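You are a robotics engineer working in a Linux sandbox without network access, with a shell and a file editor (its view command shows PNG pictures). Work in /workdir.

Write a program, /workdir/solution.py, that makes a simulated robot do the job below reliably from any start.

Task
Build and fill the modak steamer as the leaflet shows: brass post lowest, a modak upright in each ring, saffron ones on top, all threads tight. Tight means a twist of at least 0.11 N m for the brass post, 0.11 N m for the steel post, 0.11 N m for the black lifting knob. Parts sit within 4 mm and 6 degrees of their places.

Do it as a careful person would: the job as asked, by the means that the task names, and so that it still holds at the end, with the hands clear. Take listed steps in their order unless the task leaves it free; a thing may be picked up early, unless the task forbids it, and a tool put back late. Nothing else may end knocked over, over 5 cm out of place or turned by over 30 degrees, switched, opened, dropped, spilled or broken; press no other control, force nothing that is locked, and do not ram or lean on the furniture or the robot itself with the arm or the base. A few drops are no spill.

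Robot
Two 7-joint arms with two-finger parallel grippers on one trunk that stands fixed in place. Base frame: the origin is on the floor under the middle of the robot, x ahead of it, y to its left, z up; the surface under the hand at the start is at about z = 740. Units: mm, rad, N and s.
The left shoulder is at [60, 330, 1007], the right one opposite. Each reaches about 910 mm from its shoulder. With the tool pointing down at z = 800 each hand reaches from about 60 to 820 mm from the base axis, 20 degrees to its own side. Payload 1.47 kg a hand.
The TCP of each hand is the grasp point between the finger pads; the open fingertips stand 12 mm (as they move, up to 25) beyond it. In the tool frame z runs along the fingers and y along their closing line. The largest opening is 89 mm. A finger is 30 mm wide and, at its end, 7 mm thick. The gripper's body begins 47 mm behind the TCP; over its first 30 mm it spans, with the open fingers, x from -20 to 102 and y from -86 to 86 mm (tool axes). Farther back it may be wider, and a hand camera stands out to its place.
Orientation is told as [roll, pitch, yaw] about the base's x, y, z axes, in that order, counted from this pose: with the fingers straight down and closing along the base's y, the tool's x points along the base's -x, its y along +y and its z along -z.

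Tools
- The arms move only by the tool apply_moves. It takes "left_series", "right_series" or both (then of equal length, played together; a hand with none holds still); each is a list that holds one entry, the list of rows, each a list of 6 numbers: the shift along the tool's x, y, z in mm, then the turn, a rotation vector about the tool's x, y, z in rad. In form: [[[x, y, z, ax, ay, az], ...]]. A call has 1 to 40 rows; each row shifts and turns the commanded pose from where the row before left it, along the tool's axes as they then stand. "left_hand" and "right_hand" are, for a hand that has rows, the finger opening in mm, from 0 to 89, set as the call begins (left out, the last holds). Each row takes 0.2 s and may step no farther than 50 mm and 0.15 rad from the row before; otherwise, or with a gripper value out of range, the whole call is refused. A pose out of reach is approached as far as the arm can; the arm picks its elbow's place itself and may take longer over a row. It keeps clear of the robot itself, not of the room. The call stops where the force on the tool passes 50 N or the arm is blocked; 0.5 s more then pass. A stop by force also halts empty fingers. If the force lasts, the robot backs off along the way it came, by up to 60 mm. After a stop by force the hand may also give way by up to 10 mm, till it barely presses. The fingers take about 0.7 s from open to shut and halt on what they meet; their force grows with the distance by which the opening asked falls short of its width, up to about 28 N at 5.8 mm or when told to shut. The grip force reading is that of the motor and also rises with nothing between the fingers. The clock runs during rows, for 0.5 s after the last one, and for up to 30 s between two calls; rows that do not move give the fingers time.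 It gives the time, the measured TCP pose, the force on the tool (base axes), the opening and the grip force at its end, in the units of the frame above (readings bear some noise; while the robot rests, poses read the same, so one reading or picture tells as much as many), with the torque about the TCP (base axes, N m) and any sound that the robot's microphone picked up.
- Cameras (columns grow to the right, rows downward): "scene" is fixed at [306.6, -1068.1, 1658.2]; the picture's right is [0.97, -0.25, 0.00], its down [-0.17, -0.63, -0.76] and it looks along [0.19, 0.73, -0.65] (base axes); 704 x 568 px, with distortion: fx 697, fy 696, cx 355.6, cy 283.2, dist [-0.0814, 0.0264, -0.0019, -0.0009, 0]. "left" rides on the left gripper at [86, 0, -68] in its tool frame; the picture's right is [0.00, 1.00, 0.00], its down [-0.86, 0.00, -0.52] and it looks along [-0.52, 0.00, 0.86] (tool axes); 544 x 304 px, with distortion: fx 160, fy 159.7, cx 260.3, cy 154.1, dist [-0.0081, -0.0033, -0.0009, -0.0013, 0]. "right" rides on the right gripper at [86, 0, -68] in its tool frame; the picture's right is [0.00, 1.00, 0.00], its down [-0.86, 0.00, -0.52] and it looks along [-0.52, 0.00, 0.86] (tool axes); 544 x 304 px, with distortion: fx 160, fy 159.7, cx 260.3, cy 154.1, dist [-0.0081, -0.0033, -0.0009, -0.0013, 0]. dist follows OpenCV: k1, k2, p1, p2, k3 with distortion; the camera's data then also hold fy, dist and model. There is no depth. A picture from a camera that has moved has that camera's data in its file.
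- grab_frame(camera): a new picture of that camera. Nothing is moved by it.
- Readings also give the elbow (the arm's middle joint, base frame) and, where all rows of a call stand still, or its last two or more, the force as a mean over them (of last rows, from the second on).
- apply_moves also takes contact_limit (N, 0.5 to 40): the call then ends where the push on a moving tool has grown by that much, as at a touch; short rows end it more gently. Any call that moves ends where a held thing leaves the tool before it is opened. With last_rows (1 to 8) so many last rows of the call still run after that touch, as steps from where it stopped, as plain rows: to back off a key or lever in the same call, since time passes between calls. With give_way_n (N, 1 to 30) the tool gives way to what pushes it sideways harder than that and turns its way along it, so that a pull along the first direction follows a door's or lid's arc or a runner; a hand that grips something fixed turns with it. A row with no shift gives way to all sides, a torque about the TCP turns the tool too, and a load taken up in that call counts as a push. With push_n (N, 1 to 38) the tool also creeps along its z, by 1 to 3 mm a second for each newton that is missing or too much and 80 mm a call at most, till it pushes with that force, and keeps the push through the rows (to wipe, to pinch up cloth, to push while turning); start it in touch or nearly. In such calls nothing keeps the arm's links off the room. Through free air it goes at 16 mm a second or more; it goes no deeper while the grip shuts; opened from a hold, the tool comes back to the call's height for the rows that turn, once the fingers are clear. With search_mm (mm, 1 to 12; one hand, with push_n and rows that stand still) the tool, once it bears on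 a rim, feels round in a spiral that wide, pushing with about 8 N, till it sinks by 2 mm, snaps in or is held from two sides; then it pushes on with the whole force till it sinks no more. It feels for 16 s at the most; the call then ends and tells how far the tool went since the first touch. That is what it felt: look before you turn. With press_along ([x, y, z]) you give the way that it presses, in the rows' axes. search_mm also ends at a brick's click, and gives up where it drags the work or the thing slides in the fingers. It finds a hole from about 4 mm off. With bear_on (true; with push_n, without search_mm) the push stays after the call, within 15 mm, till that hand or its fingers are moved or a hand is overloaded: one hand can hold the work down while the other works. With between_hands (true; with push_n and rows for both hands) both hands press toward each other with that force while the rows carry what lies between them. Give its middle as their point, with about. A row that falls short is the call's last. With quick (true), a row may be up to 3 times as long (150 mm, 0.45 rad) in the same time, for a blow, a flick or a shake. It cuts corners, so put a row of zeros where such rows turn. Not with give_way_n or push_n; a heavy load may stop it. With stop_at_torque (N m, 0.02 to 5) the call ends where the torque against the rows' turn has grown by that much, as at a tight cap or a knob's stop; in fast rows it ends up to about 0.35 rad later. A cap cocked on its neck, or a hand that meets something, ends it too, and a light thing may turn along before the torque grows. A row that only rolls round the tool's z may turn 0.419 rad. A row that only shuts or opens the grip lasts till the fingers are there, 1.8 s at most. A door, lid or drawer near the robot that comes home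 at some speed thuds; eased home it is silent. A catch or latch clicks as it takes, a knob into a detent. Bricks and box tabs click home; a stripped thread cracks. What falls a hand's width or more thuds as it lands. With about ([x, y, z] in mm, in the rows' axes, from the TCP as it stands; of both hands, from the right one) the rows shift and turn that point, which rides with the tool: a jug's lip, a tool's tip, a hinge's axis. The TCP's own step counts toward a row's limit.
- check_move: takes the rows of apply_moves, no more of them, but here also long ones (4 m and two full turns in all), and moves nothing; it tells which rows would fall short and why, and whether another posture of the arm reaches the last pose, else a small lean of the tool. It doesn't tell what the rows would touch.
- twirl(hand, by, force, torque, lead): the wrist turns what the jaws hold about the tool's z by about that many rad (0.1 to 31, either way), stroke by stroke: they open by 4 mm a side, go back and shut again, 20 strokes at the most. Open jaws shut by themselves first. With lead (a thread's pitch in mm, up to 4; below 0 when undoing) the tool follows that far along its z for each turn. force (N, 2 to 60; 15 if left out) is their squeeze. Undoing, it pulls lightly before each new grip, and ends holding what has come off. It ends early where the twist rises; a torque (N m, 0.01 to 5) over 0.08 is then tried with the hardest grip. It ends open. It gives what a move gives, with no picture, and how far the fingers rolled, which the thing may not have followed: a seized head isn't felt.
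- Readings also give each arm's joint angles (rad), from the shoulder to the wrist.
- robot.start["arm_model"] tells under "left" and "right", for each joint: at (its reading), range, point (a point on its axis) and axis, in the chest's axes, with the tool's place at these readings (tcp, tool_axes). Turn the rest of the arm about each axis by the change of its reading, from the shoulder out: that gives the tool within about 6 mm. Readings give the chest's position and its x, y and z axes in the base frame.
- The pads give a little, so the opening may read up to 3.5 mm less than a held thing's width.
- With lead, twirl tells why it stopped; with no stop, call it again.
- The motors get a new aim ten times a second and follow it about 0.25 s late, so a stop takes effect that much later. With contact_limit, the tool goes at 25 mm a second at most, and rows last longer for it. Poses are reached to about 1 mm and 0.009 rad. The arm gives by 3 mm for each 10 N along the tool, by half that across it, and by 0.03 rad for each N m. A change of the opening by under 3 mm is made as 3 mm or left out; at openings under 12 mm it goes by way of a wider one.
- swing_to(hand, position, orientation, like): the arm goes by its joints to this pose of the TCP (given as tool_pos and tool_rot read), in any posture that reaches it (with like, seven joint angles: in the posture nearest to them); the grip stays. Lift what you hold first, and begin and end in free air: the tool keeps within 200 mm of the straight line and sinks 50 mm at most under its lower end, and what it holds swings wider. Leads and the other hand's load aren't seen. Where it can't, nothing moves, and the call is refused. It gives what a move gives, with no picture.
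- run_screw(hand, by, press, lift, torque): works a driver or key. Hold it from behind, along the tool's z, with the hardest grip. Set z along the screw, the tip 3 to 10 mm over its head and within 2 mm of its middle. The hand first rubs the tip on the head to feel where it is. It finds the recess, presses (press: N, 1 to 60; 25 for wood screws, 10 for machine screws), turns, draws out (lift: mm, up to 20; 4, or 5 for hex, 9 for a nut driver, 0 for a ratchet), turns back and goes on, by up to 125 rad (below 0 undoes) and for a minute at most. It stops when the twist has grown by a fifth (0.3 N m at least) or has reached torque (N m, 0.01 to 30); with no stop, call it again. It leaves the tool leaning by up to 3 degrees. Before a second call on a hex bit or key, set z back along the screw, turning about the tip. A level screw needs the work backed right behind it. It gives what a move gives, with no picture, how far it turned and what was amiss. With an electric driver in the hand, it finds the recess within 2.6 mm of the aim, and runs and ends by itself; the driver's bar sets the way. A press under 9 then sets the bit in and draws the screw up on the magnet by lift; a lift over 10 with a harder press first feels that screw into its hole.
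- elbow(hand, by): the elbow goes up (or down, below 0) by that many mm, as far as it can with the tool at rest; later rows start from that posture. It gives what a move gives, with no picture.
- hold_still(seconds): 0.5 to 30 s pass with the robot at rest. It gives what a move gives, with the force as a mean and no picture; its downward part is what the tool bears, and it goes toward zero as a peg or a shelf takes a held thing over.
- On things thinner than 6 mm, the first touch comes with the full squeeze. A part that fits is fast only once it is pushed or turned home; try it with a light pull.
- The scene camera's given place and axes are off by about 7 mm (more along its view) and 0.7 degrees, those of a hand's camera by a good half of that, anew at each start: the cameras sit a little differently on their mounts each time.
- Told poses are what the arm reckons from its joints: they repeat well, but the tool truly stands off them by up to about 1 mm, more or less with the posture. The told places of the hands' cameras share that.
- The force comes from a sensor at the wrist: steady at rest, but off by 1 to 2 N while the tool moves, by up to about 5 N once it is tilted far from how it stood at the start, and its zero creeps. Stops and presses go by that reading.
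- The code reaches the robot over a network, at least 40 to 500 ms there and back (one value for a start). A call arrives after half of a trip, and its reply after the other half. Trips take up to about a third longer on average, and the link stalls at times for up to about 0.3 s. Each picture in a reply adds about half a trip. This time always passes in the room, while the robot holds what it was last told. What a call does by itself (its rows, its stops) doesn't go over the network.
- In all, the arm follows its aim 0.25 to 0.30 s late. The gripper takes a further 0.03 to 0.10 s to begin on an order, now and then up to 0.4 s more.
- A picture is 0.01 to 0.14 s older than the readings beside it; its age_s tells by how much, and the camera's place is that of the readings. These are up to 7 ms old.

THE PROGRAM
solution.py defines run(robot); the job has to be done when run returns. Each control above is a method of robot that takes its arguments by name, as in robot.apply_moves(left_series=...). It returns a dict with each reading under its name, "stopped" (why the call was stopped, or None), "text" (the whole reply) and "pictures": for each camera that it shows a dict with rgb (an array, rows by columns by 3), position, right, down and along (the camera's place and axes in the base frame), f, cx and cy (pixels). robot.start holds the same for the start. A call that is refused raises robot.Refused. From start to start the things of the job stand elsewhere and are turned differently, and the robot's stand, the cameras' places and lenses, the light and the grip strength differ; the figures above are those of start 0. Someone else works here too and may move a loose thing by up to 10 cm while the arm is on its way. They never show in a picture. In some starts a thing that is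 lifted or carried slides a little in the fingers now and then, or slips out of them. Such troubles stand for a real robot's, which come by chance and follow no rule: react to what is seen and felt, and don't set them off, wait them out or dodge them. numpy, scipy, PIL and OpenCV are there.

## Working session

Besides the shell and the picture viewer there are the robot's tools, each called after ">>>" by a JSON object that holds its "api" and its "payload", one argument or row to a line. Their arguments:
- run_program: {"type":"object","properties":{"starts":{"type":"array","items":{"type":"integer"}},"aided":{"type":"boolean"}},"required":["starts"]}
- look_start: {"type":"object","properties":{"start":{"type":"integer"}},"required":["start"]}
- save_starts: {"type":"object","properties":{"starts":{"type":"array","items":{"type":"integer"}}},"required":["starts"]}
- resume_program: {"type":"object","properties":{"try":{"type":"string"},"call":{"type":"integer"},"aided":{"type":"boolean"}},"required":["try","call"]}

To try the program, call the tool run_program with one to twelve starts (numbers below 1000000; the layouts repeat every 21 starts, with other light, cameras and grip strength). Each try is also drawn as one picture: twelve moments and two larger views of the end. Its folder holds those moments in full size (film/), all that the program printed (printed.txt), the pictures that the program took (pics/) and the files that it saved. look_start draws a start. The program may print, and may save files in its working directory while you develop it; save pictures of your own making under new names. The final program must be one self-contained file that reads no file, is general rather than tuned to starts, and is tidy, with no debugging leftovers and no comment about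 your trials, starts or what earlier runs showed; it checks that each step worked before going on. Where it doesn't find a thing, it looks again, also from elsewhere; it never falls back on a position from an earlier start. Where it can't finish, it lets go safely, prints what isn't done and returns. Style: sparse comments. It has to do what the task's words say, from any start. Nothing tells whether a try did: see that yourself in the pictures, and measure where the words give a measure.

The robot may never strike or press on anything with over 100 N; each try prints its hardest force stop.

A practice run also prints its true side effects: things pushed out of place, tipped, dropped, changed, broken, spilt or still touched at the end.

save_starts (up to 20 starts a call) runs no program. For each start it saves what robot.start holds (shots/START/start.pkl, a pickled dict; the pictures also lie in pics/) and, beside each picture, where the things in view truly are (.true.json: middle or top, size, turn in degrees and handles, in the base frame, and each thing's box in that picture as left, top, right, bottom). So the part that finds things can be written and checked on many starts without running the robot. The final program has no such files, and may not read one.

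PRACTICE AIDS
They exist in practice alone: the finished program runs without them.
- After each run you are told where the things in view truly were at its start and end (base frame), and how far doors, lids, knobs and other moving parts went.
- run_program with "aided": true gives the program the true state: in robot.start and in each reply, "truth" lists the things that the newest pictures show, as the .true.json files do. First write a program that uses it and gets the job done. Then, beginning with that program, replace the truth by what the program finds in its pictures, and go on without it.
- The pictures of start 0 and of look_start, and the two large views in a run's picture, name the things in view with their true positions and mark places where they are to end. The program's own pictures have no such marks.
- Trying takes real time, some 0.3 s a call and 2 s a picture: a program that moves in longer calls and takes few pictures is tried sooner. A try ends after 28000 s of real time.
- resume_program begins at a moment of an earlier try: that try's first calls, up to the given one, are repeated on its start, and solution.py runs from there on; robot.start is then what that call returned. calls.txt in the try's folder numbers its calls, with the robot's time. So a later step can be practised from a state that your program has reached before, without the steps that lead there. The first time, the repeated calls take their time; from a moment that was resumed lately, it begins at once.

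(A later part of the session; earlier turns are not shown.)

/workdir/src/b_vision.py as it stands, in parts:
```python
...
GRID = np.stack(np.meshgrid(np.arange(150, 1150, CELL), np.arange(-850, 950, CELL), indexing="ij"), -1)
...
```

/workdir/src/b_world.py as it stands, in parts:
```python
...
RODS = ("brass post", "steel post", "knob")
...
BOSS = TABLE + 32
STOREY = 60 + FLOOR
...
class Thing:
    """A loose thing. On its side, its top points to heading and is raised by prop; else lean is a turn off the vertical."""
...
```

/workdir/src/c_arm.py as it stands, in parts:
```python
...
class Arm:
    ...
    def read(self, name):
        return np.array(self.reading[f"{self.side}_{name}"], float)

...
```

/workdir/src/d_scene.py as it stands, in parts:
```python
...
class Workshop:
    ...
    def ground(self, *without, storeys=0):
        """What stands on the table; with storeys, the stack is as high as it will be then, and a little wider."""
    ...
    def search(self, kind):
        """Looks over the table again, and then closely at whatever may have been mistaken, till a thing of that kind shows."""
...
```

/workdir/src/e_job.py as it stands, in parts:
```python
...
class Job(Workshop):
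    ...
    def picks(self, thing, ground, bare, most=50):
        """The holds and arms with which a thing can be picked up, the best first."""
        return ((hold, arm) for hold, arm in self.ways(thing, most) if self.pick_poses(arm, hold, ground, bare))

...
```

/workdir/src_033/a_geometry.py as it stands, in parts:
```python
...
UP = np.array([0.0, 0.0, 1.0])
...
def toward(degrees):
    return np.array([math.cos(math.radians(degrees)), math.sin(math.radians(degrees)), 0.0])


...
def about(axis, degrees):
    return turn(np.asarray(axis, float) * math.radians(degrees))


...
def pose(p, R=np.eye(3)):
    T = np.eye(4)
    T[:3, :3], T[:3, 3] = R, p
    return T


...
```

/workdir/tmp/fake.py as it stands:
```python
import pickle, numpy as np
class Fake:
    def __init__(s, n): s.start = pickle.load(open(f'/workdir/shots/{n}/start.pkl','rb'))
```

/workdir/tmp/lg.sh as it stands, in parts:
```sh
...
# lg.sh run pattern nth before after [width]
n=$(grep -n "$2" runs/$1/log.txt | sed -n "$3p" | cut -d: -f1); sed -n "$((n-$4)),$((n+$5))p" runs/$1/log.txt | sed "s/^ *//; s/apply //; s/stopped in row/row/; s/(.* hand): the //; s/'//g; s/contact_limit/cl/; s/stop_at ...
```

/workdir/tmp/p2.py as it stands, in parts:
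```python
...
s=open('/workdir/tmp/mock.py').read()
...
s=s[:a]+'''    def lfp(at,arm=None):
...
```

```bash
cd /workdir; grep -n "white modak@\(89\|88\|82\)" runs/042_start50/log.txt | grep -v " fit " | cut -c1-150; sed -n '825,875p' runs/042_start50/log.txt | sed "s/^ *//; s/apply //" | cut -c1-140; for r in 44 45; do grep -n "clear way" -B22 runs/042_start$r/log.txt | grep "plan\|top\|pick\|clear\|park" | cut -c1-140; done
```

```text
912:   > plan white modak@825.1,-244.5 h0 .
914:   > inspect right white modak@825.1,-244.5 h0
918:   < inspect white modak@824.3,-244.6 h0
919:   > plan white modak@824.3,-244.6 h0 .
921:   > pick right hold(white modak@824.3,-244.6 h0 w38)
962:   > move_aside white modak@890.8,-233.5 h0
963:    > inspect right white modak@890.8,-233.5 h0
984:    < inspect white modak@890.5,-239.9 h0
985:    > plan_aside white modak@890.5,-239.9 h0 None
986:    > obstacle white modak@890.5,-239.9 h0
991:   > move_aside white modak@890.5,-239.9 h0
992:    > inspect right white modak@890.5,-239.9 h0
1013:    < inspect white modak@890.1,-238.7 h0
1014:    > plan_aside white modak@890.1,-238.7 h0 None
1015:    > obstacle white modak@890.1,-238.7 h0
< inspect white modak@729.5,-161.2 h0
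> plan white modak@729.5,-161.2 h0 .
< plan plan(right tilt 8 w38 -> None)
> pick right hold(white modak@729.5,-161.2 h0 w38)
#451 r 4 {'right_hand': 53.0} [694.1, -220.5, 816.7] F [-0.2, 0.6, 0.1] Tz 0.01 w 52.7 0.0 t1000 
#452 r 9  [727.2, -161.9, 818.6] F [0.1, 0.2, -0.3] Tz 0.02 w 52.7 0.0 t1002 
#453 pic 90
#454 r 10 {'contact_limit': 3} [726.9, -161.5, 771.3] F [-0.1, 0.5, 0.2] Tz 0.01 w 52.7 0.0 t1005 
#455 r 4 {'right_hand': 35.7} [726.8, -161.5, 771.2] F [-0.1, 0.5, 0.2] Tz 0.01 w 37.6 6.1 t1007 
#456 r 2  [726.8, -161.5, 771.2] F [-0.2, 0.5, 0.3] Tz 0.01 w 37.6 6.2 t1008 
#457 r 4  [726.2, -161.5, 818.4] F [0.0, 0.2, -0.8] Tz 0.01 w 37.6 6.5 t1010 
< fetch right
> find_stack right
#458 r 7  [650.1, -75.3, 908.6] F [-0.2, 0.8, -0.3] Tz -0.01 w 37.6 5.6 t1012 
#459 pic 91
holes (25, 'T[647.21  53.71 833.6 ][ 0.   0.  11.2]')
< find_stack .
top T[647.21  53.71 833.6 ][ 0.   0.  11.2]
> set_down right .
!! found no clear way
!! found no clear way
> recover
#460 r 5  [650.2, -75.7, 959.1] F [0.1, 0.8, -0.7] Tz 0.0 w 37.6 5.8 t1014 
> put_back right
> put_on_table right white modak@729.5,-161.2 h0
#461 r 7  [662.9, -178.2, 867.5] F [0.0, 0.7, -0.4] Tz 0.0 w 37.6 6.5 t1016 
#462 pic 92
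> set_down right .
#463 r 5  [726.6, -161.4, 819.4] F [-0.1, 0.6, -0.6] Tz 0.01 w 37.6 6.6 t1018 
#464 r 8 {'contact_limit': 3} [726.9, -161.3, 783.3] F [0.1, 0.6, -0.2] Tz 0.01 w 37.6 6.8 t1021 
#465 r 17 {'contact_limit': 1.5} [727.2, -161.1, 771.1] F [-0.1, 0.2, 0.5] Tz 0.02 w 37.6 5.6 t1025 STOP stopped in row 17 (right hand): the
> let_go right T[ 726.86 -161.17  819.34][  0.   8. 180.]
#466 r 4 {'right_hand': 45.5} [727.2, -161.1, 771.1] F [-0.1, 0.2, 0.0] Tz 0.02 w 44.8 0.0 t1027 
#467 r 4  [727.2, -161.0, 819.6] F [-0.2, 0.6, -0.4] Tz 0.01 w 44.8 0.1 t1028 
> add_modak white modak
> clear_plate
> fetch white modak .
> plan white modak@729.5,-161.2 h0 .
< plan plan(right tilt 15 w38 -> None)
> inspect right white modak@729.5,-161.2 h0
#468 r 4 {'right_hand': 89.0} [727.4, -161.0, 819.3] F [-0.1, 0.6, -0.4] Tz 0.01 w 88.7 0.1 t1030 
#469 r 5  [662.5, -178.7, 816.4] F [0.2, 0.9, -0.2] Tz 0.0 w 88.7 0.1 t1032 
#470 pic 93
fit white modak@730.2,-160.2 h0 0.029
< inspect white modak@730.2,-160.2 h0
> plan white modak@730.2,-160.2 h0 .
< plan plan(right tilt 15 w38 -> None)
> pick right hold(white modak@730.2,-160.2 h0 w38)
#471 r 4 {'right_hand': 53.0} [662.7, -178.7, 816.4] F [0.3, 0.7, -0.2] Tz 0.0 w 52.7 0.0 t1035 
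#472 r 4  [726.1, -161.1, 820.1] F [0.2, 0.4, -0.1] Tz 0.01 w 52.7 0.0 t1036 
#473 pic 94
758-   > plan white modak@677.7,-245.1 h0 .
759-   < plan plan(right tilt 22 w38 -> None)
760-   > pick right hold(white modak@677.7,-245.1 h0 w38)
774-    top T[625.   146.09 833.6 ][ 0.   0.  84.6]
776:   !! found no clear way
777:  !! found no clear way
1356-   > plan saffron modak@496.5,-336.5 h0 .
1357-   < plan plan(right tilt 8 w38 -> None)
1358-   > pick right hold(saffron modak@496.5,-336.5 h0 w38)
1372-    top T[614.07  68.26 895.2 ][0.  0.  0.8]
1374:   !! found no clear way
1375:  !! found no clear way
```

```bash
cd /workdir; cat tmp/pv.py; python3 tmp/pv.py 042_start46 39 40 41 42
```

```text
exec(open('/workdir/tmp/off.py').read())
# pv.py run pic pic ... (1-based as in the log) ; run can repeat
ims=[];run=None
for a in sys.argv[1:]:
    if 'start' in a: run='/workdir/runs/'+a; fs=[f for f in sorted(glob.glob(run+'/pics/*.png'),key=lambda f:int(os.path.basename(f).split('_')[0])) if '/000_' not in f]
    else:
        im=cv2.imread(fs[int(a)-1]); cv2.putText(im,run.split('/')[-1]+' '+a,(4,296),0,.5,(0,0,255)); ims.append(im)
c=min(3,len(ims)) if len(ims)!=4 else 2
while len(ims)%c: ims.append(ims[0]*0)
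cv2.imwrite('/workdir/tmp/o.png',np.vstack([np.hstack(ims[i:i+c]) for i in range(0,len(ims),c)]))
```

View /workdir/tmp/o.png

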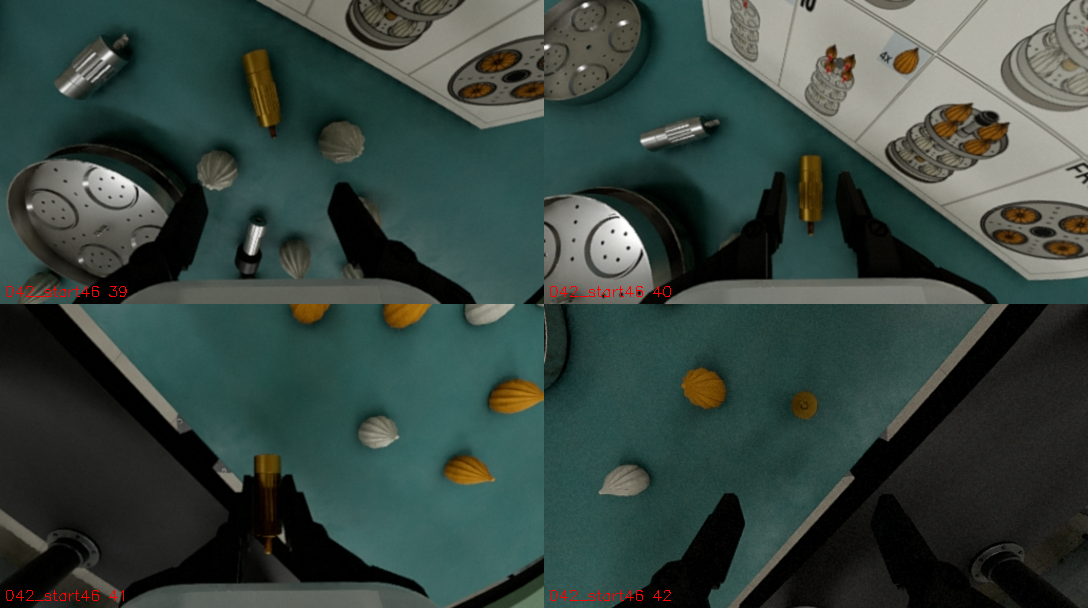

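```bash
cd /workdir; sed -n '905,1020p' runs/042_start50/log.txt | grep -v " fit " | sed "s/^ *//; s/apply //" | cut -c1-140; python3 tmp/pv.py 042_start50 101 102 103 104; cp tmp/o.png tmp/o2.png
```

```text
< ring_offset [-0.25  1.  ]
> ring_offset right 1 . 2.8
< ring_offset [ 0.   -1.75]
< check_rings True
> add_modak white modak
> clear_plate
> fetch white modak .
> plan white modak@825.1,-244.5 h0 .
< plan plan(right tilt 15 w38 -> None)
> inspect right white modak@825.1,-244.5 h0
#488 r 10  [781.7, -298.2, 816.1] F [0.1, 0.6, 0.0] Tz 0.01 w 88.7 0.1 t1068 
#489 pic 97
< inspect white modak@824.3,-244.6 h0
> plan white modak@824.3,-244.6 h0 .
< plan plan(right tilt 15 w38 -> None)
> pick right hold(white modak@824.3,-244.6 h0 w38)
#490 r 4 {'right_hand': 53.0} [781.6, -298.0, 816.1] F [0.1, 0.6, -0.1] Tz 0.01 w 52.7 0.2 t1070 
#491 r 9  [820.0, -244.6, 819.9] F [-0.1, 0.4, -0.4] Tz 0.0 w 52.7 0.1 t1072 
#492 pic 98
#493 r 10 {'contact_limit': 3} [819.5, -244.7, 771.8] F [0.2, 0.5, -0.3] Tz 0.01 w 52.7 0.0 t1076 
#494 r 4 {'right_hand': 35.7} [819.5, -244.7, 772.1] F [0.2, 0.6, -0.1] Tz 0.0 w 38.0 6.4 t1077 
#495 r 2  [819.5, -244.7, 772.1] F [0.1, 0.7, -0.2] Tz 0.0 w 38.0 6.3 t1078 
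#496 r 4  [819.9, -245.2, 819.9] F [0.0, 0.6, -1.0] Tz -0.01 w 38.0 6.0 t1080 
< fetch right
> find_stack right
#497 r 11  [649.5, -74.9, 908.6] F [0.4, 0.5, -0.5] Tz 0.01 w 38.0 6.4 t1083 
#498 pic 99
holes (21, 'T[647.24  53.66 833.6 ][ 0.   0.  11.2]')
< find_stack .
top T[647.24  53.66 833.6 ][ 0.   0.  11.2]
> set_down right .
#499 r 7  [594.7, 43.6, 916.3] F [0.3, 0.5, -0.6] Tz 0.0 w 38.0 5.9 t1086 
#500 r 8 {'contact_limit': 3} [594.1, 43.6, 879.9] F [0.3, 0.3, -0.5] Tz 0.01 w 38.0 6.4 t1088 
#501 r 17 {'contact_limit': 1.5} [594.3, 44.1, 868.3] F [0.1, 0.5, 0.3] Tz 0.0 w 38.0 6.6 t1092 STOP stopped in row 16 (right hand): the for
> let_go right T[594.05  43.14 915.77][   0.    15.  -168.8]
#502 r 4 {'right_hand': 45.5} [594.3, 44.1, 868.3] F [0.2, 0.4, -0.4] Tz 0.01 w 45.2 0.0 t1094 
#503 r 4  [594.7, 43.3, 915.5] F [0.1, 0.5, -0.9] Tz 0.0 w 45.2 0.2 t1095 
> check_rings right 2.8
> find_stack right
#504 r 4 {'right_hand': 89.0} [594.4, 43.4, 916.3] F [0.0, 0.6, -0.5] Tz -0.01 w 88.7 0.1 t1097 
#505 r 6  [579.9, 67.8, 908.5] F [0.1, 0.5, -0.2] Tz 0.0 w 88.7 0.0 t1099 
#506 pic 100
holes (14, 'T[647.36  54.54 833.6 ][ 0.   0.  11.2]')
< find_stack .
top T[647.36  54.54 833.6 ][ 0.   0.  11.2]
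> ring_offset right 0 . 3.4
< ring_offset [-3.    0.25]
> ring_offset right 3 . 3.4
< ring_offset [0.5  0.75]
> ring_offset right 1 . 3.4
< ring_offset [ 0.25 -1.  ]
> ring_offset right 2 . 2.8
< ring_offset [0.25 1.  ]
< check_rings True
> add_plate
> look_ahead 3
> move_aside white modak@890.8,-233.5 h0
> inspect right white modak@890.8,-233.5 h0
#507 r 18  [822.0, -241.4, 815.7] F [-0.1, 0.6, -0.3] Tz 0.0 w 88.7 0.0 t1104 
#508 pic 101
< inspect white modak@890.5,-239.9 h0
> plan_aside white modak@890.5,-239.9 h0 None
> obstacle white modak@890.5,-239.9 h0
!! cannot get at the white modak
!! cannot get at the white modak
> recover
#509 r 5  [822.0, -241.2, 865.5] F [0.3, 0.5, -0.5] Tz 0.01 w 88.4 0.1 t1108 
> move_aside white modak@890.5,-239.9 h0
> inspect right white modak@890.5,-239.9 h0
#510 r 4  [821.8, -247.5, 816.5] F [0.0, 0.7, -0.1] Tz 0.0 w 88.7 0.0 t1109 
#511 pic 102
< inspect white modak@890.1,-238.7 h0
> plan_aside white modak@890.1,-238.7 h0 None
> obstacle white modak@890.1,-238.7 h0
!! cannot get at the white modak
!! cannot get at the white modak
> recover
#512 r 5  [822.2, -247.6, 866.7] F [0.2, 0.8, -0.3] Tz 0.0 w 88.7 0.1 t1112 
> fetch plate .
```

View /workdir/tmp/o2.png

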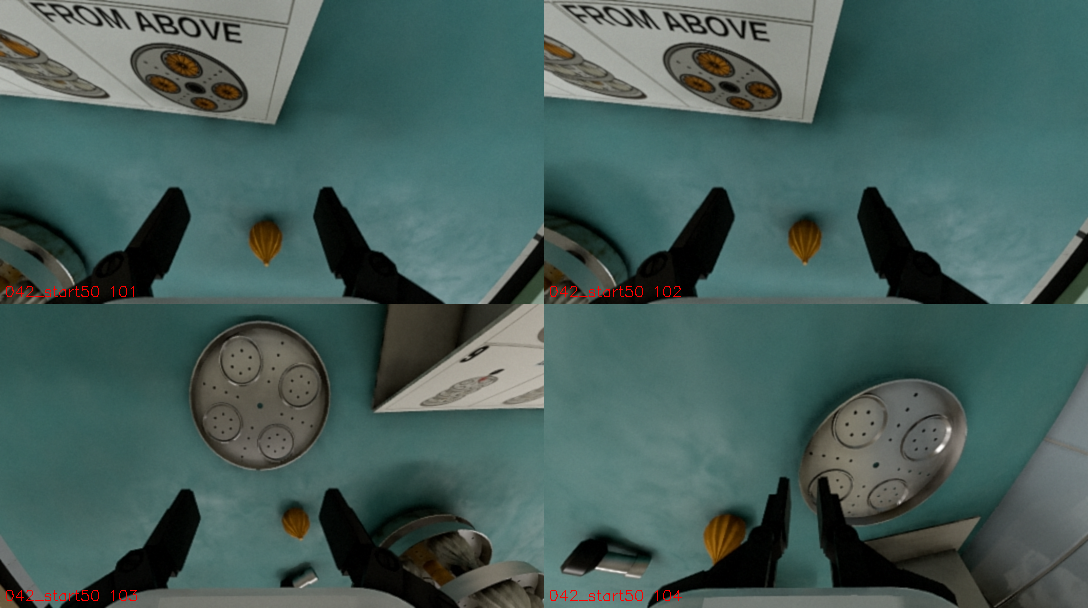

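```bash
cd /workdir; sed -n '963,984p' runs/042_start50/log.txt | cut -c1-100;  cat tmp/mock.py | head -120; cat tmp/ed.py
```

```text
    > inspect right white modak@890.8,-233.5 h0
     #507 apply r 18  [822.0, -241.4, 815.7] F [-0.1, 0.6, -0.3] Tz 0.0 w 88.7 0.0 t1104 
     #508 pic 101
     fit white modak@890.5,-239.9 h0 0.160
     fit white modak@890.5,-239.9 h0 0.160
     fit white modak@891.3,-238.2 h-2 lying 1.000
     fit white modak@892.2,-239.3 h77 lying 1.000
     fit white modak@892.1,-239.2 h78 lying 1.000
     fit white modak@891.5,-238.3 h136 lying 1.000
     fit white modak@892.3,-239.3 h184 lying 1.000
     fit white modak@892.0,-238.7 h216 lying 1.000
     fit white modak@892.1,-239.2 h305 lying 1.000
     fit white modak@892.1,-239.2 h305 lying 1.000
     fit white modak@890.1,-238.1 h-2 lying 1.000
     fit white modak@891.9,-240.2 h79 lying 1.000
     fit white modak@892.0,-240.3 h78 lying 1.000
     fit white modak@891.5,-239.8 h123 lying 1.000
     fit white modak@896.9,-240.4 h183 lying 1.000
     fit white modak@892.3,-235.6 h230 lying 1.000
     fit white modak@891.5,-238.8 h315 lying 1.000
     fit white modak@891.6,-238.9 h316 lying 1.000
    < inspect white modak@890.5,-239.9 h0
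import sys; sys.path.insert(0,'/workdir/tmp')
exec(open("/workdir/tmp/off.py").read())
import copy
class Mock:
    class Refused(Exception): pass
    def __init__(s,n):
        s.start=Fake(n).start; s.state={k:v for k,v in s.start.items() if k not in('pictures','arm_model')}; s.state['stopped']=None
        s.kin={h:Arm(s,h) for h in('left','right')}; s.calls=0; s.pics=0; s.rows=0
    def put(s,h,T,q):
        s.state[h+'_tool_pos']=T[:3,3].copy(); s.state[h+'_tool_rot']=Rotation.from_matrix(T[:3,:3]@DOWN.T).as_euler('xyz'); s.state[h+'_joint angles']=q
    def apply_moves(s,**k):
        h='left' if 'left_series' in k else 'right'; a=s.kin[h]; a.reading=s.state; T=a.tool; q=a.joints; s.calls+=1
        rows=k[h+'_series'][0]; assert 1<=len(rows)<=40
        for r in rows:
            assert np.linalg.norm(r[:3])<=50 and np.linalg.norm(r[3:])<=0.15,r
            T=T@pose(r[:3],turn(r[3:])); st=a.follow(q,T,30); s.rows+=1
            if st is None: print('   !! out of reach',h,T[:3,3])
            else:
                q=st[0]
                if np.linalg.norm(st[1][5]-a.shoulder)>648: print('   !! stretch',h,T[:3,3])
        s.put(h,T,q); s.state['stopped']='torque' if 'stop_at_torque' in k else None
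        if h+'_hand' in k: s.state[h+'_grip_width']=k[h+'_hand']; s.state[h+'_torque']=[0,0,-.2 if k[h+'_hand']<1 else 0]
        return dict(s.state)
    def swing_to(s,hand,position,orientation,like):
        s.put(hand,pose(position,Rotation.from_euler('xyz',orientation).as_matrix()@DOWN),np.array(like)); return dict(s.state)
def layout(n,seed):
    rng=np.random.default_rng(seed); allt={}
    for f in glob.glob(f'/workdir/shots/{n}/pics/*.true.json'):
        t=json.load(open(f)); t=t if isinstance(t,list) else t.get('things',t)
        for x in t: allt[(x['name'],tuple(x['centre']))]=x
    th=[Thing(nm.replace('steamer ',''),np.array(c[:2]),float(x['yaw'])) for (nm,c),x in allt.items()]
    need=[(k,c-sum(t.kind==k for t in th)) for k,c in(('white modak',8),('saffron modak',4),('plate',3))]
    for k in [k for k,c in need for _ in range(c)]+list(RODS):
        while True:
            t=Thing(k,np.array([rng.uniform(400,840),rng.uniform(-450,150) if k!='plate' else rng.uniform(100,600)]),rng.uniform(-180,180),k in RODS)
            if all(apart(t.at,o.at)>t.radius+o.radius+12 for o in th) and min(apart(t.at,(60,y)) for y in(330,-330))<835: th.append(t); break
    return th
def trial(n,seed,verbose=False):
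    r=Mock(n); j=Job(r); j.things=layout(n,seed); log=[]
    j.scenery=(GRID[...,0]<270)|(GRID[...,1]<-600)|(GRID[...,1]>800)|(GRID[...,0]>1040)|((GRID[...,0]>890)&(np.abs(GRID[...,1]+100)<210))
    for a in j.arms: a.calibrated=True
    def pic(a): r.pics+=1; return True
    Arm.picture=pic; Job.note=lambda s,p:None; Job.measure=lambda s,p,t:t; Job.plate_in_hand=lambda *a:np.eye(4); Job.resurvey=lambda s:None
    if 1: Job.ring_offset=lambda s,*a:np.zeros(2); Screwing.tighten=lambda s:True
    if hasattr(Job,'check_height'): Job.check_height=lambda s,*a:None
    globals()['still_there']=lambda *a:True; globals()['find_plate']=lambda p,g,*a,**k:(g[0],HOLES,None)
    def sq(a,h):
        a.grip(h.width if h.soft else 0); return True
    Arm.squeeze=sq; Arm.holding=property(lambda a:a.hold is not None)
    pk=Job.pick; ma=Job.move_aside
    def aside(t,c=None): log.append('[room' if c else '[ahead'); ma(j,t,c); log.append(']')
    j.move_aside=aside
    def pick(arm,hold):
        pk(j,arm,hold); log.append('%s%s%d'%(arm.side[0].upper(),(hold.thing.kind[:2] if hold.thing.solid is not MODAK else '')+('_' if hold.thing.lying else '')+('e' if hold.width>60 else '')+('r' if hold.rough else ''),round(math.degrees(math.acos(min(1,-arm.tool[2,2]))))))
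    j.pick=pick; t0=time.time()
    def lfp(at,arm=None):
        F=j.working.last; j.things.append(Thing('plate',F[:2,3],heading_of(F[:3,0]),level=F[2,3]+3))
    j.look_for_plate=lfp; lg=j.let_go
    def let_go(arm,hover): arm.last=arm.aim@np.linalg.inv(arm.hold.grip); lg(arm,hover)
    j.let_go=let_go; fails=0
    while len(j.built)<18 and fails<3:
        try: j.add(ORDER[len(j.built)]); log.append('|'); fails=0
        except Trouble as e: log.append(f'<{len(j.built)}: {e}>'); j.recover(); fails+=1
    if fails: log.append('FAILED')
    print(n,seed,' '.join(log).replace(' | ','|'),'calls',r.calls,'pics',r.pics,'rows',r.rows,'%.0fs'%(time.time()-t0),flush=True)
if __name__=='__main__':
    seed=int(sys.argv[1])
    for n in sys.argv[2:]: trial(int(n),seed+int(n))
def sub(f, old, new):
    s=open(f).read(); assert s.count(old)==1,(f,old,s.count(old)); open(f,'w').write(s.replace(old,new))
def span(f, a, b, new):
    s=open(f).read(); i=s.index(a); j=s.index(b,i) if b else len(s); open(f,'w').write(s[:i]+new+s[j:])
A,V,W,H,C,D,S,J=['/workdir/src/'+n+'.py' for n in 'a_geometry b_vision b_world b_xholds c_arm d_scene d_screw e_job'.split()]
```

```bash
cd /workdir; cp -r src src_042; cat > tmp/pocket.py <<'E'
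exec(open('/workdir/tmp/off.py').read())
class R: start=Fake(4).start
def job(at,storeys,filled):
    j=Job(R); j.scenery=(GRID[...,0]<270)|(GRID[...,1]<-600)|(GRID[...,1]>800)|(GRID[...,0]>1040)|((GRID[...,0]>900)&(np.abs(GRID[...,1]+50)<210))
    for a in j.arms: a.calibrated=True
    j.top=pose([*at,BOSS+(storeys-1)*STOREY],about(UP,10)); j.rod=RODS[storeys-1]; j.filled=list(range(filled)); return j
if __name__=='__main__':
  lying=len(sys.argv)>2
  for at in eval(sys.argv[1]):
    for st in (2,3):
        j=job(at,st,3); print(at,st); t0=time.time()
        for r in (108,120,135,150,170):
            row=''
            for a in range(-120,121,15):
                m=Thing('white modak',np.array(at)+r*toward(a)[:2],a+40,lying); j.things=[m]
                f=next(j.picks(m,j.ground(),j.ground(m)),None)
                row+='#' if f is None else 'r' if f[0].rough else '.'
            print('  ',r,row,flush=True)
        print('   %.0fs'%(time.time()-t0))
E
OMP_NUM_THREADS=1 python3 tmp/pocket.py "[(628,98)]" > tmp/p1.txt & OMP_NUM_THREADS=1 python3 tmp/pocket.py "[(620,-60)]" > tmp/p2.txt; wait; paste tmp/p1.txt tmp/p2.txt
```

```text
(628, 98) 2	(620, -60) 2
   108 .....######......	   108 .......#####.....
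   120 .....#####.......	   120 .......####......
   135 .......###.......	   135 .......###.......
   150 .......###.......	   150 ........##.......
   170 .......#.........	   170 .........#.......
   9s	   8s
(628, 98) 3	(620, -60) 3
   108 .....#######.....	   108 .....#######.....
   120 .....######......	   120 ......#####......
   135 .......###.......	   135 .......###.......
   150 .......###.......	   150 ........##.......
   170 .......##........	   170 ........##.......
   9s	   10s
```

```bash
cd /workdir; grep -n "top T\|> add_\|!!\|< tighten\|< run\|< inspect base\|> seat" runs/042_start47/log.txt | sed 's/  */ /g' | awk '{k=$0; sub(/^[0-9]*: */,"",k); if (k!=p) print; p=k}' | cut -c1-90 | head -60; cat > tmp/tw.py <<'E'
import re,sys,glob
for f in sorted(glob.glob('/workdir/runs/%s*/log.txt'%sys.argv[1])):
    L=open(f).read().split('\n'); out=[]
    for i,l in enumerate(L):
        if '> tighten' in l:
            j=i+1; s=[]
            while L[j].lstrip().startswith('#'): s.append(re.search(r'Tz (\S+)',L[j]).group(1)); j+=1
            out.append(' '.join(x.replace('0.','.') for x in s)+(' Y' if 'True' in L[j] else ' n'))
    print(f.split('/')[-2],' | '.join(out))
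E
python3 tmp/tw.py 042
```

```text
49: > add_plate
58: < inspect base@619.9,-79.6 h0
85: < inspect base@621.6,-80.3 h0
92: > seat left T[567.94 -24.88 801.81][ 2.1 -0.1 -135.2] . 7
112: > add_rod brass post
193: !! stopped in row 9 (left hand): the held thing left the tool; the commanded pose is 
240: > add_rod brass post
347: top T[621.17 -81.36 772. ][ 0. 0. -0.8]
349: > seat right T[621.17 -81.36 826.5 ][ 0. 0. -160.8] . 3.3
396: < tighten True
399: < run True
402: > add_modak white modak
429: top T[623.1 -81.19 772. ][ 0. 0. -3.5]
444: top T[622.32 -80.85 772. ][ 0. 0. -3.5]
450: !! a modak does not stand in the middle of its ring
453: > add_modak white modak
471: !! the fingers met something
520: top T[622.5 -81.01 772. ][ 0. 0. -3.5]
529: > add_modak white modak
553: top T[621.54 -80.99 772. ][ 0. 0. -3.5]
568: top T[622.16 -81.2 772. ][ 0. 0. -3.5]
572: > add_modak white modak
598: top T[622.97 -81.37 772. ][ 0. 0. -3.5]
613: top T[622.42 -81.06 772. ][ 0. 0. -3.5]
621: > add_modak white modak
647: top T[622.94 -80.7 772. ][ 0. 0. -3.6]
662: top T[622.18 -80.98 772. ][ 0. 0. -3.5]
670: > add_modak white modak
699: top T[623.17 -80.74 772. ][ 0. 0. -3.6]
714: top T[622.41 -81.13 772. ][ 0. 0. -3.5]
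724: > add_plate
782: top T[622.05 -80.37 772. ][ 0. 0. -3.]
789: > seat left T[562.88 -29.29 864.79][ 3.6 0.2 -130. ] . 7
806: > add_rod steel post
879: top T[621.61 -81.34 833.6 ][ 0. 0. 94.4]
881: > seat right T[621.61 -81.34 888.1 ][ 0. 0. -155.6] . 3.3
930: < tighten True
933: < run True
936: > add_modak white modak
967: top T[623.25 -82.55 833.6 ][ 0. 0. 78.2]
982: top T[622.86 -82.71 833.6 ][ 0. 0. 78.2]
986: > add_modak white modak
1012: top T[623.85 -82.64 833.6 ][ 0. 0. 78.3]
1027: top T[622.95 -82.58 833.6 ][ 0. 0. 78.2]
1033: > add_modak white modak
1059: top T[623.65 -82.69 833.6 ][ 0. 0. 78.2]
1074: top T[622.97 -82.71 833.6 ][ 0. 0. 78.2]
1082: > add_modak white modak
1108: top T[623.36 -82.02 833.6 ][ 0. 0. 78.2]
1123: top T[622.7 -82.59 833.6 ][ 0. 0. 78.2]
1135: > add_plate
1166: top T[622.57 -82.25 833.6 ][ 0. 0. 78.8]
1173: > seat left T[571.35 -24.2 926.01][ 2.8 0.4 -138.2] . 7
1193: > add_rod knob
1219: !! stopped in row 7 (right hand): the held thing left the tool; the commanded pose i
1267: > add_rod knob
1358: top T[624.2 -83.02 895.2 ][ 0. 0. 86.]
1360: > seat right T[624.2 -83.02 961.3 ][ 0. 0. -154.] . 3.3
1442: < tighten False
1452: < tighten True
042_start42 .18 .19 .24 Y | .11 .14 .15 .17 .21 Y | .07 .12 .14 .12 .14 .16 .16 .19 .26 Y
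042_start43 .17 .21 .19 Y | .1 .13 .13 .16 .18 Y | .05 .09 .09 .12 .12 .15 .16 .16 .24 .23 Y
042_start44 .17 .18 .23 Y | .13 .14 .16 .16 .2 .21 Y | .11 .11 .13 .13 .16 .17 .19 .19 Y
042_start45 .25 .24 .25 Y | .14 .19 .22 Y | .13 .13 .14 .16 .17 .21 Y
042_start46 .02 .02 .02 .03 n | .23 .25 .22 Y | .1 .13 .17 .21 Y
042_start47 .13 .16 .2 .23 Y | .1 .17 .16 .17 .18 .2 .25 .2 .16 .2 .24 .27 Y | .06 .07 .07 .06 n | .09 .1 .2 .16 Y
042_start48 .19 .24 .25 Y | .14 .15 .18 .19 Y | .1 .07 .1 .11 .12 .15 .17 .19 Y
042_start49 .12 .19 .19 Y | .06 .09 .14 .14 .15 .18 .21 Y | .08 .13 .12 .18 .21 .2 Y
042_start50 .15 .17 .17 Y | .26 .27 .29 Y | .19 .1 .24 .28 Y
042_start51 .18 .2 .24 Y | .14 .15 .18 .17 Y | .11 .12 .15 .16 .17 .17 .2 .18 Y
```

```bash
cd /workdir; sed -n '1358,1480p' runs/042_start47/log.txt | sed "s/^ *//; s/apply //; s/stopped in row/row/; s/(.* hand): the //; s/'//g; s/contact_limit/cl/; s/stop_at_torque/tq/; s/  */ /g; s/left_hand\|right_hand/h/" | cut -c1-135
```

```text
top T[624.2 -83.02 895.2 ][ 0. 0. 86.]
#730 r 9 [624.1, -82.8, 998.4] F [0.1, -0.5, -0.5] Tz 0.03 w 31.5 27.5 t1717 
> seat right T[624.2 -83.02 961.3 ][ 0. 0. -154.] . 3.3
#731 r 5 {cl: 3} [624.3, -83.2, 976.8] F [0.2, -0.5, -0.4] Tz 0.04 w 31.5 28.4 t1719 
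#732 r 19 {cl: 2.5} [623.5, -83.0, 971.3] F [-0.3, 0.0, 0.3] Tz 0.04 w 31.5 28.1 t1722 STOP row 9 force on the tool changed by as much 
#733 r 1 [625.0, -83.4, 982.1] F [0.0, -0.5, -0.5] Tz 0.04 w 31.5 28.2 t1723 
#734 r 2 {cl: 3} [628.3, -89.7, 976.8] F [0.0, -0.4, -0.2] Tz 0.04 w 31.5 27.5 t1724 
#735 r 19 {cl: 2.5} [628.3, -89.7, 972.7] F [0.1, -0.5, 0.7] Tz 0.04 w 31.5 27.9 t1726 STOP row 8 force on the tool changed by as much 
#736 r 1 [626.9, -88.9, 982.8] F [0.1, -0.3, -0.1] Tz 0.03 w 31.5 27.4 t1728 
#737 r 2 {cl: 3} [624.0, -82.7, 977.6] F [0.1, -0.7, -0.1] Tz 0.02 w 31.5 28.4 t1729 
#738 r 20 {cl: 2.5} [623.6, -82.7, 971.3] F [-0.3, 0.2, 0.0] Tz 0.03 w 31.5 28.4 t1732 STOP row 9 force on the tool changed by as much 
#739 r 1 [624.3, -84.3, 981.6] F [0.3, -0.5, -0.6] Tz 0.03 w 31.5 27.9 t1733 
#740 r 1 {cl: 3} [623.3, -81.6, 978.2] F [0.3, -0.5, -0.3] Tz 0.04 w 31.5 27.9 t1734 
#741 r 20 {cl: 2.5} [622.4, -81.2, 967.7] F [-1.7, 0.2, 0.5] Tz 0.01 w 31.2 27.8 t1737 STOP row 11 force on the tool changed by as much
> run
#742 r 13 {push_n: 5, tq: 0.09} [625.8, -79.7, 967.5] F [-4.3, 2.4, 4.7] Tz 0.05 w 31.2 27.5 t1741 
#743 r 4 {h: 41.0} [625.6, -79.5, 967.5] F [0.2, -0.5, 0.5] Tz 0.03 w 41.0 0.1 t1744 
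#744 r 28 [625.8, -85.8, 962.2] F [0.3, -0.4, 0.7] Tz 0.02 w 41.0 0.1 t1750 
#745 r 4 {h: 0.0} [626.9, -84.3, 963.9] F [3.7, 2.0, 1.0] Tz 0.01 w 31.5 27.9 t1752 
#746 r 26 {push_n: 5, tq: 0.09} [623.9, -74.4, 963.0] F [0.0, 4.9, 4.8] Tz 0.05 w 31.5 27.8 t1760 
#747 r 4 {h: 41.0} [624.0, -74.3, 963.0] F [0.0, -0.3, 0.6] Tz 0.03 w 41.0 0.1 t1762 
#748 r 27 [625.1, -88.5, 961.5] F [2.8, 0.3, 0.2] Tz -0.01 w 41.4 1.5 t1768 
#749 r 4 {h: 0.0} [624.5, -87.9, 962.6] F [2.6, 1.2, 2.5] Tz 0.01 w 31.2 28.1 t1770 
#750 r 26 {push_n: 5, tq: 0.09} [624.2, -75.0, 962.1] F [-0.9, 3.5, 5.1] Tz 0.03 w 31.2 28.4 t1778 
#751 r 4 {h: 41.0} [624.1, -74.8, 962.2] F [0.2, -0.4, 0.4] Tz 0.02 w 40.7 0.1 t1781 
#752 r 27 [625.4, -87.1, 962.3] F [0.3, -0.6, 0.6] Tz 0.02 w 40.7 0.0 t1787 
#753 r 4 {h: 0.0} [626.3, -85.7, 963.7] F [4.0, 1.9, 1.0] Tz 0.01 w 31.2 27.8 t1789 
#754 r 26 {push_n: 5, tq: 0.09} [624.3, -79.0, 963.0] F [-5.2, -2.7, 4.9] Tz 0.03 w 31.2 27.5 t1796 
#755 r 4 {h: 41.0} [623.0, -79.3, 962.9] F [0.2, -0.3, 0.4] Tz 0.02 w 41.0 0.1 t1798 
#756 r 28 [626.6, -82.6, 962.4] F [0.2, -0.1, 0.5] Tz 0.03 w 41.0 0.0 t1805 
#757 r 4 {h: 0.0} [626.0, -83.4, 963.0] F [-3.2, -2.6, 1.4] Tz 0.02 w 31.5 28.2 t1807 
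#758 r 27 {push_n: 5, tq: 0.09} [624.3, -78.3, 962.0] F [0.2, 2.9, 5.1] Tz 0.05 w 31.5 27.8 t1814 
#759 r 4 {h: 41.0} [624.4, -78.1, 962.1] F [0.4, -0.6, 0.6] Tz 0.03 w 41.0 0.1 t1817 
#760 r 27 [624.3, -87.0, 961.6] F [0.4, -0.5, 0.6] Tz 0.03 w 41.0 0.1 t1823 
#761 r 4 {h: 0.0} [625.6, -85.5, 963.4] F [3.9, 2.1, 1.0] Tz 0.01 w 31.2 27.6 t1825 
#762 r 26 {push_n: 5, tq: 0.09} [624.3, -75.7, 962.2] F [-3.7, 2.5, 4.6] Tz 0.03 w 31.2 28.1 t1831 
#763 r 4 {h: 41.0} [624.1, -75.6, 961.9] F [0.4, -0.5, 0.8] Tz 0.01 w 41.0 0.0 t1834 
#764 r 27 [626.5, -86.4, 962.8] F [0.3, -0.5, 0.8] Tz 0.03 w 41.0 0.1 t1840 
#765 r 4 {h: 0.0} [627.8, -86.0, 963.6] F [4.0, 1.8, 0.9] Tz 0.0 w 31.2 28.0 t1842 
#766 r 26 {push_n: 5, tq: 0.09} [622.9, -74.3, 962.9] F [0.9, 3.6, 4.7] Tz 0.05 w 31.2 27.9 t1850 
#767 r 4 {h: 41.0} [622.9, -74.4, 962.9] F [0.3, -0.1, 0.6] Tz 0.02 w 41.0 0.1 t1852 
#768 r 27 [625.0, -87.3, 961.8] F [0.5, -0.3, 0.6] Tz 0.01 w 41.0 0.0 t1858 
#769 r 4 {h: 0.0} [626.3, -86.4, 963.3] F [3.9, 2.4, 0.7] Tz 0.0 w 31.5 28.0 t1860 
#770 r 26 {push_n: 5, tq: 0.09} [623.3, -75.0, 962.3] F [-2.7, 3.8, 3.7] Tz 0.01 w 31.5 28.6 t1866 
#771 r 4 {h: 41.0} [623.3, -74.9, 962.3] F [0.3, -0.4, 0.5] Tz 0.02 w 41.0 0.1 t1869 
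#772 r 27 [626.1, -87.3, 962.7] F [0.3, -0.5, 1.1] Tz 0.02 w 41.0 0.1 t1875 
#773 r 4 {h: 0.0} [626.6, -86.2, 963.3] F [4.0, 2.1, 0.7] Tz 0.0 w 31.5 28.3 t1877 
#774 r 26 {push_n: 5, tq: 0.09} [623.2, -75.5, 962.4] F [-2.0, 3.3, 4.2] Tz 0.02 w 31.5 27.7 t1884 
#775 r 4 {h: 41.0} [623.1, -75.4, 962.3] F [0.0, -0.6, 0.5] Tz 0.02 w 41.0 0.1 t1886 
#776 r 27 [625.2, -86.6, 962.4] F [0.4, -0.5, 0.5] Tz 0.02 w 41.0 0.1 t1892 
#777 r 4 {h: 0.0} [626.1, -85.4, 963.0] F [3.9, 1.9, 0.9] Tz 0.0 w 31.5 27.7 t1895 
#778 r 26 {push_n: 5, tq: 0.09} [623.2, -76.4, 962.0] F [-3.0, 1.7, 4.9] Tz 0.02 w 31.5 27.7 t1902 
#779 r 4 {h: 41.0} [623.1, -76.2, 962.1] F [0.2, -0.3, 0.6] Tz 0.03 w 41.0 0.2 t1904 
#780 r 27 [625.5, -85.9, 962.1] F [0.1, -0.3, 0.8] Tz 0.01 w 41.0 0.0 t1911 
#781 r 4 {h: 0.0} [626.3, -84.8, 963.5] F [3.7, 1.7, 0.6] Tz 0.01 w 31.5 27.5 t1913 
#782 r 27 {push_n: 5, tq: 0.09} [623.5, -77.3, 963.1] F [-1.2, 2.1, 5.1] Tz 0.03 w 31.5 28.2 t1920 
#783 r 4 {h: 41.0} [623.4, -77.0, 963.1] F [0.3, -0.5, 0.8] Tz 0.01 w 41.0 0.1 t1922 
#784 r 28 [624.6, -86.2, 962.2] F [0.0, -0.5, 0.9] Tz 0.0 w 41.0 0.0 t1928 
#785 r 4 {h: 0.0} [625.3, -84.7, 962.7] F [3.9, 2.3, 1.0] Tz 0.0 w 31.5 28.3 t1931 
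#786 r 26 {push_n: 5, tq: 0.09} [623.9, -77.2, 961.7] F [-5.0, 0.3, 4.9] Tz 0.02 w 31.5 28.2 t1937 
#787 r 4 {h: 41.0} [623.6, -77.0, 961.7] F [0.4, -0.5, 0.9] Tz 0.02 w 41.0 0.0 t1940 
#788 r 27 [626.4, -85.0, 963.3] F [0.4, -0.3, 1.2] Tz 0.02 w 41.0 0.1 t1946 
#789 r 4 {h: 0.0} [626.8, -84.2, 963.4] F [3.0, 0.9, 0.8] Tz 0.0 w 31.2 27.7 t1948 
#790 r 26 {push_n: 5, tq: 0.09} [626.6, -81.6, 963.6] F [5.0, 2.6, 5.5] Tz 0.05 w 31.2 28.0 t1956 
#791 r 4 {h: 41.0} [627.2, -80.9, 963.4] F [0.6, -0.7, 0.8] Tz 0.02 w 41.0 0.1 t1959 
#792 r 28 [622.8, -85.4, 961.6] F [3.0, 0.2, 0.5] Tz 0.0 w 41.4 1.2 t1965 
#793 r 4 {h: 0.0} [622.4, -85.2, 962.4] F [3.9, 2.2, 2.7] Tz 0.03 w 31.2 27.9 t1967 
#794 r 27 {push_n: 5, tq: 0.09} [624.2, -80.6, 962.0] F [-5.2, -1.2, 6.2] Tz 0.05 w 31.2 27.3 t1976 
#795 r 4 {h: 41.0} [624.7, -80.1, 961.8] F [0.4, -0.6, 0.7] Tz 0.01 w 41.0 0.0 t1978 
#796 r 28 [626.1, -85.3, 962.8] F [0.2, -0.6, 0.7] Tz 0.02 w 41.0 0.0 t1985 
#797 r 4 {h: 0.0} [627.0, -83.9, 963.8] F [4.1, 1.5, 1.0] Tz -0.01 w 31.5 28.6 t1987 
#798 r 26 {push_n: 5, tq: 0.09} [626.5, -82.8, 963.2] F [3.3, 0.9, 5.1] Tz 0.06 w 31.5 27.8 t1997 
#799 r 4 {h: 41.0} [626.7, -82.6, 963.2] F [0.5, -0.7, 0.8] Tz 0.02 w 41.0 0.1 t1999 
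#800 r 28 [622.5, -84.9, 960.6] F [0.5, -0.6, 0.8] Tz 0.02 w 41.0 0.1 t2006 
#801 r 4 {h: 0.0} [622.5, -84.2, 961.3] F [2.4, 0.7, 1.2] Tz 0.03 w 31.5 27.8 t2008 
#802 r 26 {push_n: 5, tq: 0.09} [625.2, -82.5, 960.8] F [-0.3, -1.0, 1.4] Tz -0.02 w 31.5 28.0 t2016 STOP row 20 torque grew by the amo
#803 r 4 {h: 41.0} [625.2, -82.6, 960.8] F [0.4, -0.5, 0.8] Tz 0.02 w 41.0 0.0 t2018 
#804 r 20 [624.9, -82.8, 965.9] F [0.6, -0.7, 0.5] Tz 0.01 w 41.0 0.1 t2023 
#805 r 4 {h: 0.0} [624.6, -83.3, 966.1] F [-1.2, -2.5, 1.1] Tz 0.03 w 31.9 28.0 t2025 
> tighten
#806 r 1 {push_n: 5} [624.5, -83.5, 966.0] F [-3.8, -3.3, 4.0] Tz 0.06 w 31.9 27.8 t2026 
#807 r 1 {push_n: 5} [624.4, -83.5, 966.1] F [-3.8, -3.8, 4.1] Tz 0.07 w 31.9 27.8 t2027 
#808 r 1 {push_n: 5} [624.2, -83.6, 966.1] F [-4.4, -4.2, 5.7] Tz 0.07 w 31.9 27.9 t2028 
#809 r 1 {push_n: 5} [623.5, -84.0, 965.8] F [-3.3, -4.0, 4.0] Tz 0.06 w 31.9 27.9 t2030 
< tighten False
#810 r 25 {push_n: 5, tq: 0.09} [624.2, -79.2, 965.7] F [0.8, -0.4, 1.1] Tz -0.05 w 31.9 28.2 t2032 STOP row 10 torque grew by the amou
#811 r 4 {h: 41.0} [623.5, -79.8, 965.6] F [0.5, -0.8, 0.7] Tz 0.01 w 40.7 0.1 t2034 
#812 r 11 [625.1, -81.6, 965.3] F [4.3, 0.5, 0.7] Tz -0.03 w 41.0 1.5 t2038 
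#813 r 4 {h: 0.0} [625.0, -80.9, 966.3] F [2.7, 0.9, 1.8] Tz 0.02 w 31.5 27.8 t2040 
> tighten
#814 r 1 {push_n: 5} [624.8, -81.1, 966.3] F [1.4, 0.6, 3.6] Tz 0.09 w 31.5 27.7 t2041 
#815 r 1 {push_n: 5} [624.5, -81.4, 966.3] F [0.6, 0.3, 4.7] Tz 0.1 w 31.5 28.2 t2042 
#816 r 1 {push_n: 5} [623.9, -81.8, 966.3] F [-0.5, -0.7, 5.2] Tz 0.2 w 31.5 27.5 t2043 
#817 r 1 {push_n: 5} [623.7, -81.9, 966.2] F [-1.5, -1.6, 5.2] Tz 0.16 w 31.5 27.4 t2044 
< tighten True
#818 r 4 {h: 41.0} [623.6, -81.9, 966.3] F [0.5, -0.6, 0.7] Tz 0.02 w 40.3 0.0 t2047 
#819 r 13 [623.4, -81.5, 961.9] F [-3.0, 1.2, 0.8] Tz 0.12 w 41.0 1.8 t2050 
< run True
#820 r 4 {h: 45.0} [624.7, -83.0, 962.2] F [-1.2, 1.4, -0.6] Tz 0.07 w 45.6 1.1 t2052 
#821 r 4 [624.5, -83.4, 1002.0] F [0.4, -0.5, 0.5] Tz 0.03 w 45.2 0.0 t2054 
> add_modak saffron modak
> clear_plate
> fetch saffron modak .
> plan saffron modak@413.8,-32.9 h0 .
< plan plan(right tilt 0 w38 -> None)
> inspect right saffron modak@413.8,-32.9 h0
#822 r 4 {h: 89.0} [624.4, -83.4, 1002.0] F [0.4, -0.7, 0.6] Tz 0.03 w 88.9 0.0 t2056 
#823 r 10 [346.1, -26.3, 815.4] F [0.5, -0.9, 1.0] Tz 0.05 w 88.9 0.0 t2059 
#824 pic 178
fit saffron modak@413.0,-32.4 h0 0.069
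< inspect saffron modak@413.0,-32.4 h0
> plan saffron modak@413.0,-32.4 h0 .
< plan plan(right tilt 0 w38 -> None)
> pick right hold(saffron modak@413.0,-32.4 h0 w38)
#825 r 4 {h: 53.0} [346.3, -26.3, 815.4] F [0.4, -0.8, 0.9] Tz 0.05 w 52.8 0.1 t2062 
#826 r 9 [413.5, -32.8, 815.5] F [0.4, -0.7, 0.7] Tz 0.03 w 52.8 0.1 t2065 
#827 pic 179
#828 r 10 {cl: 3} [414.1, -32.9, 767.9] F [0.5, -0.5, 1.0] Tz 0.03 w 52.8 0.0 t2068 
#829 r 4 {h: 35.7} [414.1, -32.9, 768.1] F [0.5, -0.4, 1.1] Tz 0.03 w 37.2 5.5 t2070 
#830 r 2 [414.1, -32.9, 768.1] F [0.4, -0.4, 1.1] Tz 0.03 w 37.2 5.6 t2072 
#831 r 4 [413.1, -32.4, 816.2] F [0.3, -0.4, 0.3] Tz 0.02 w 37.2 5.6 t2073 
< fetch right
> find_stack right
```

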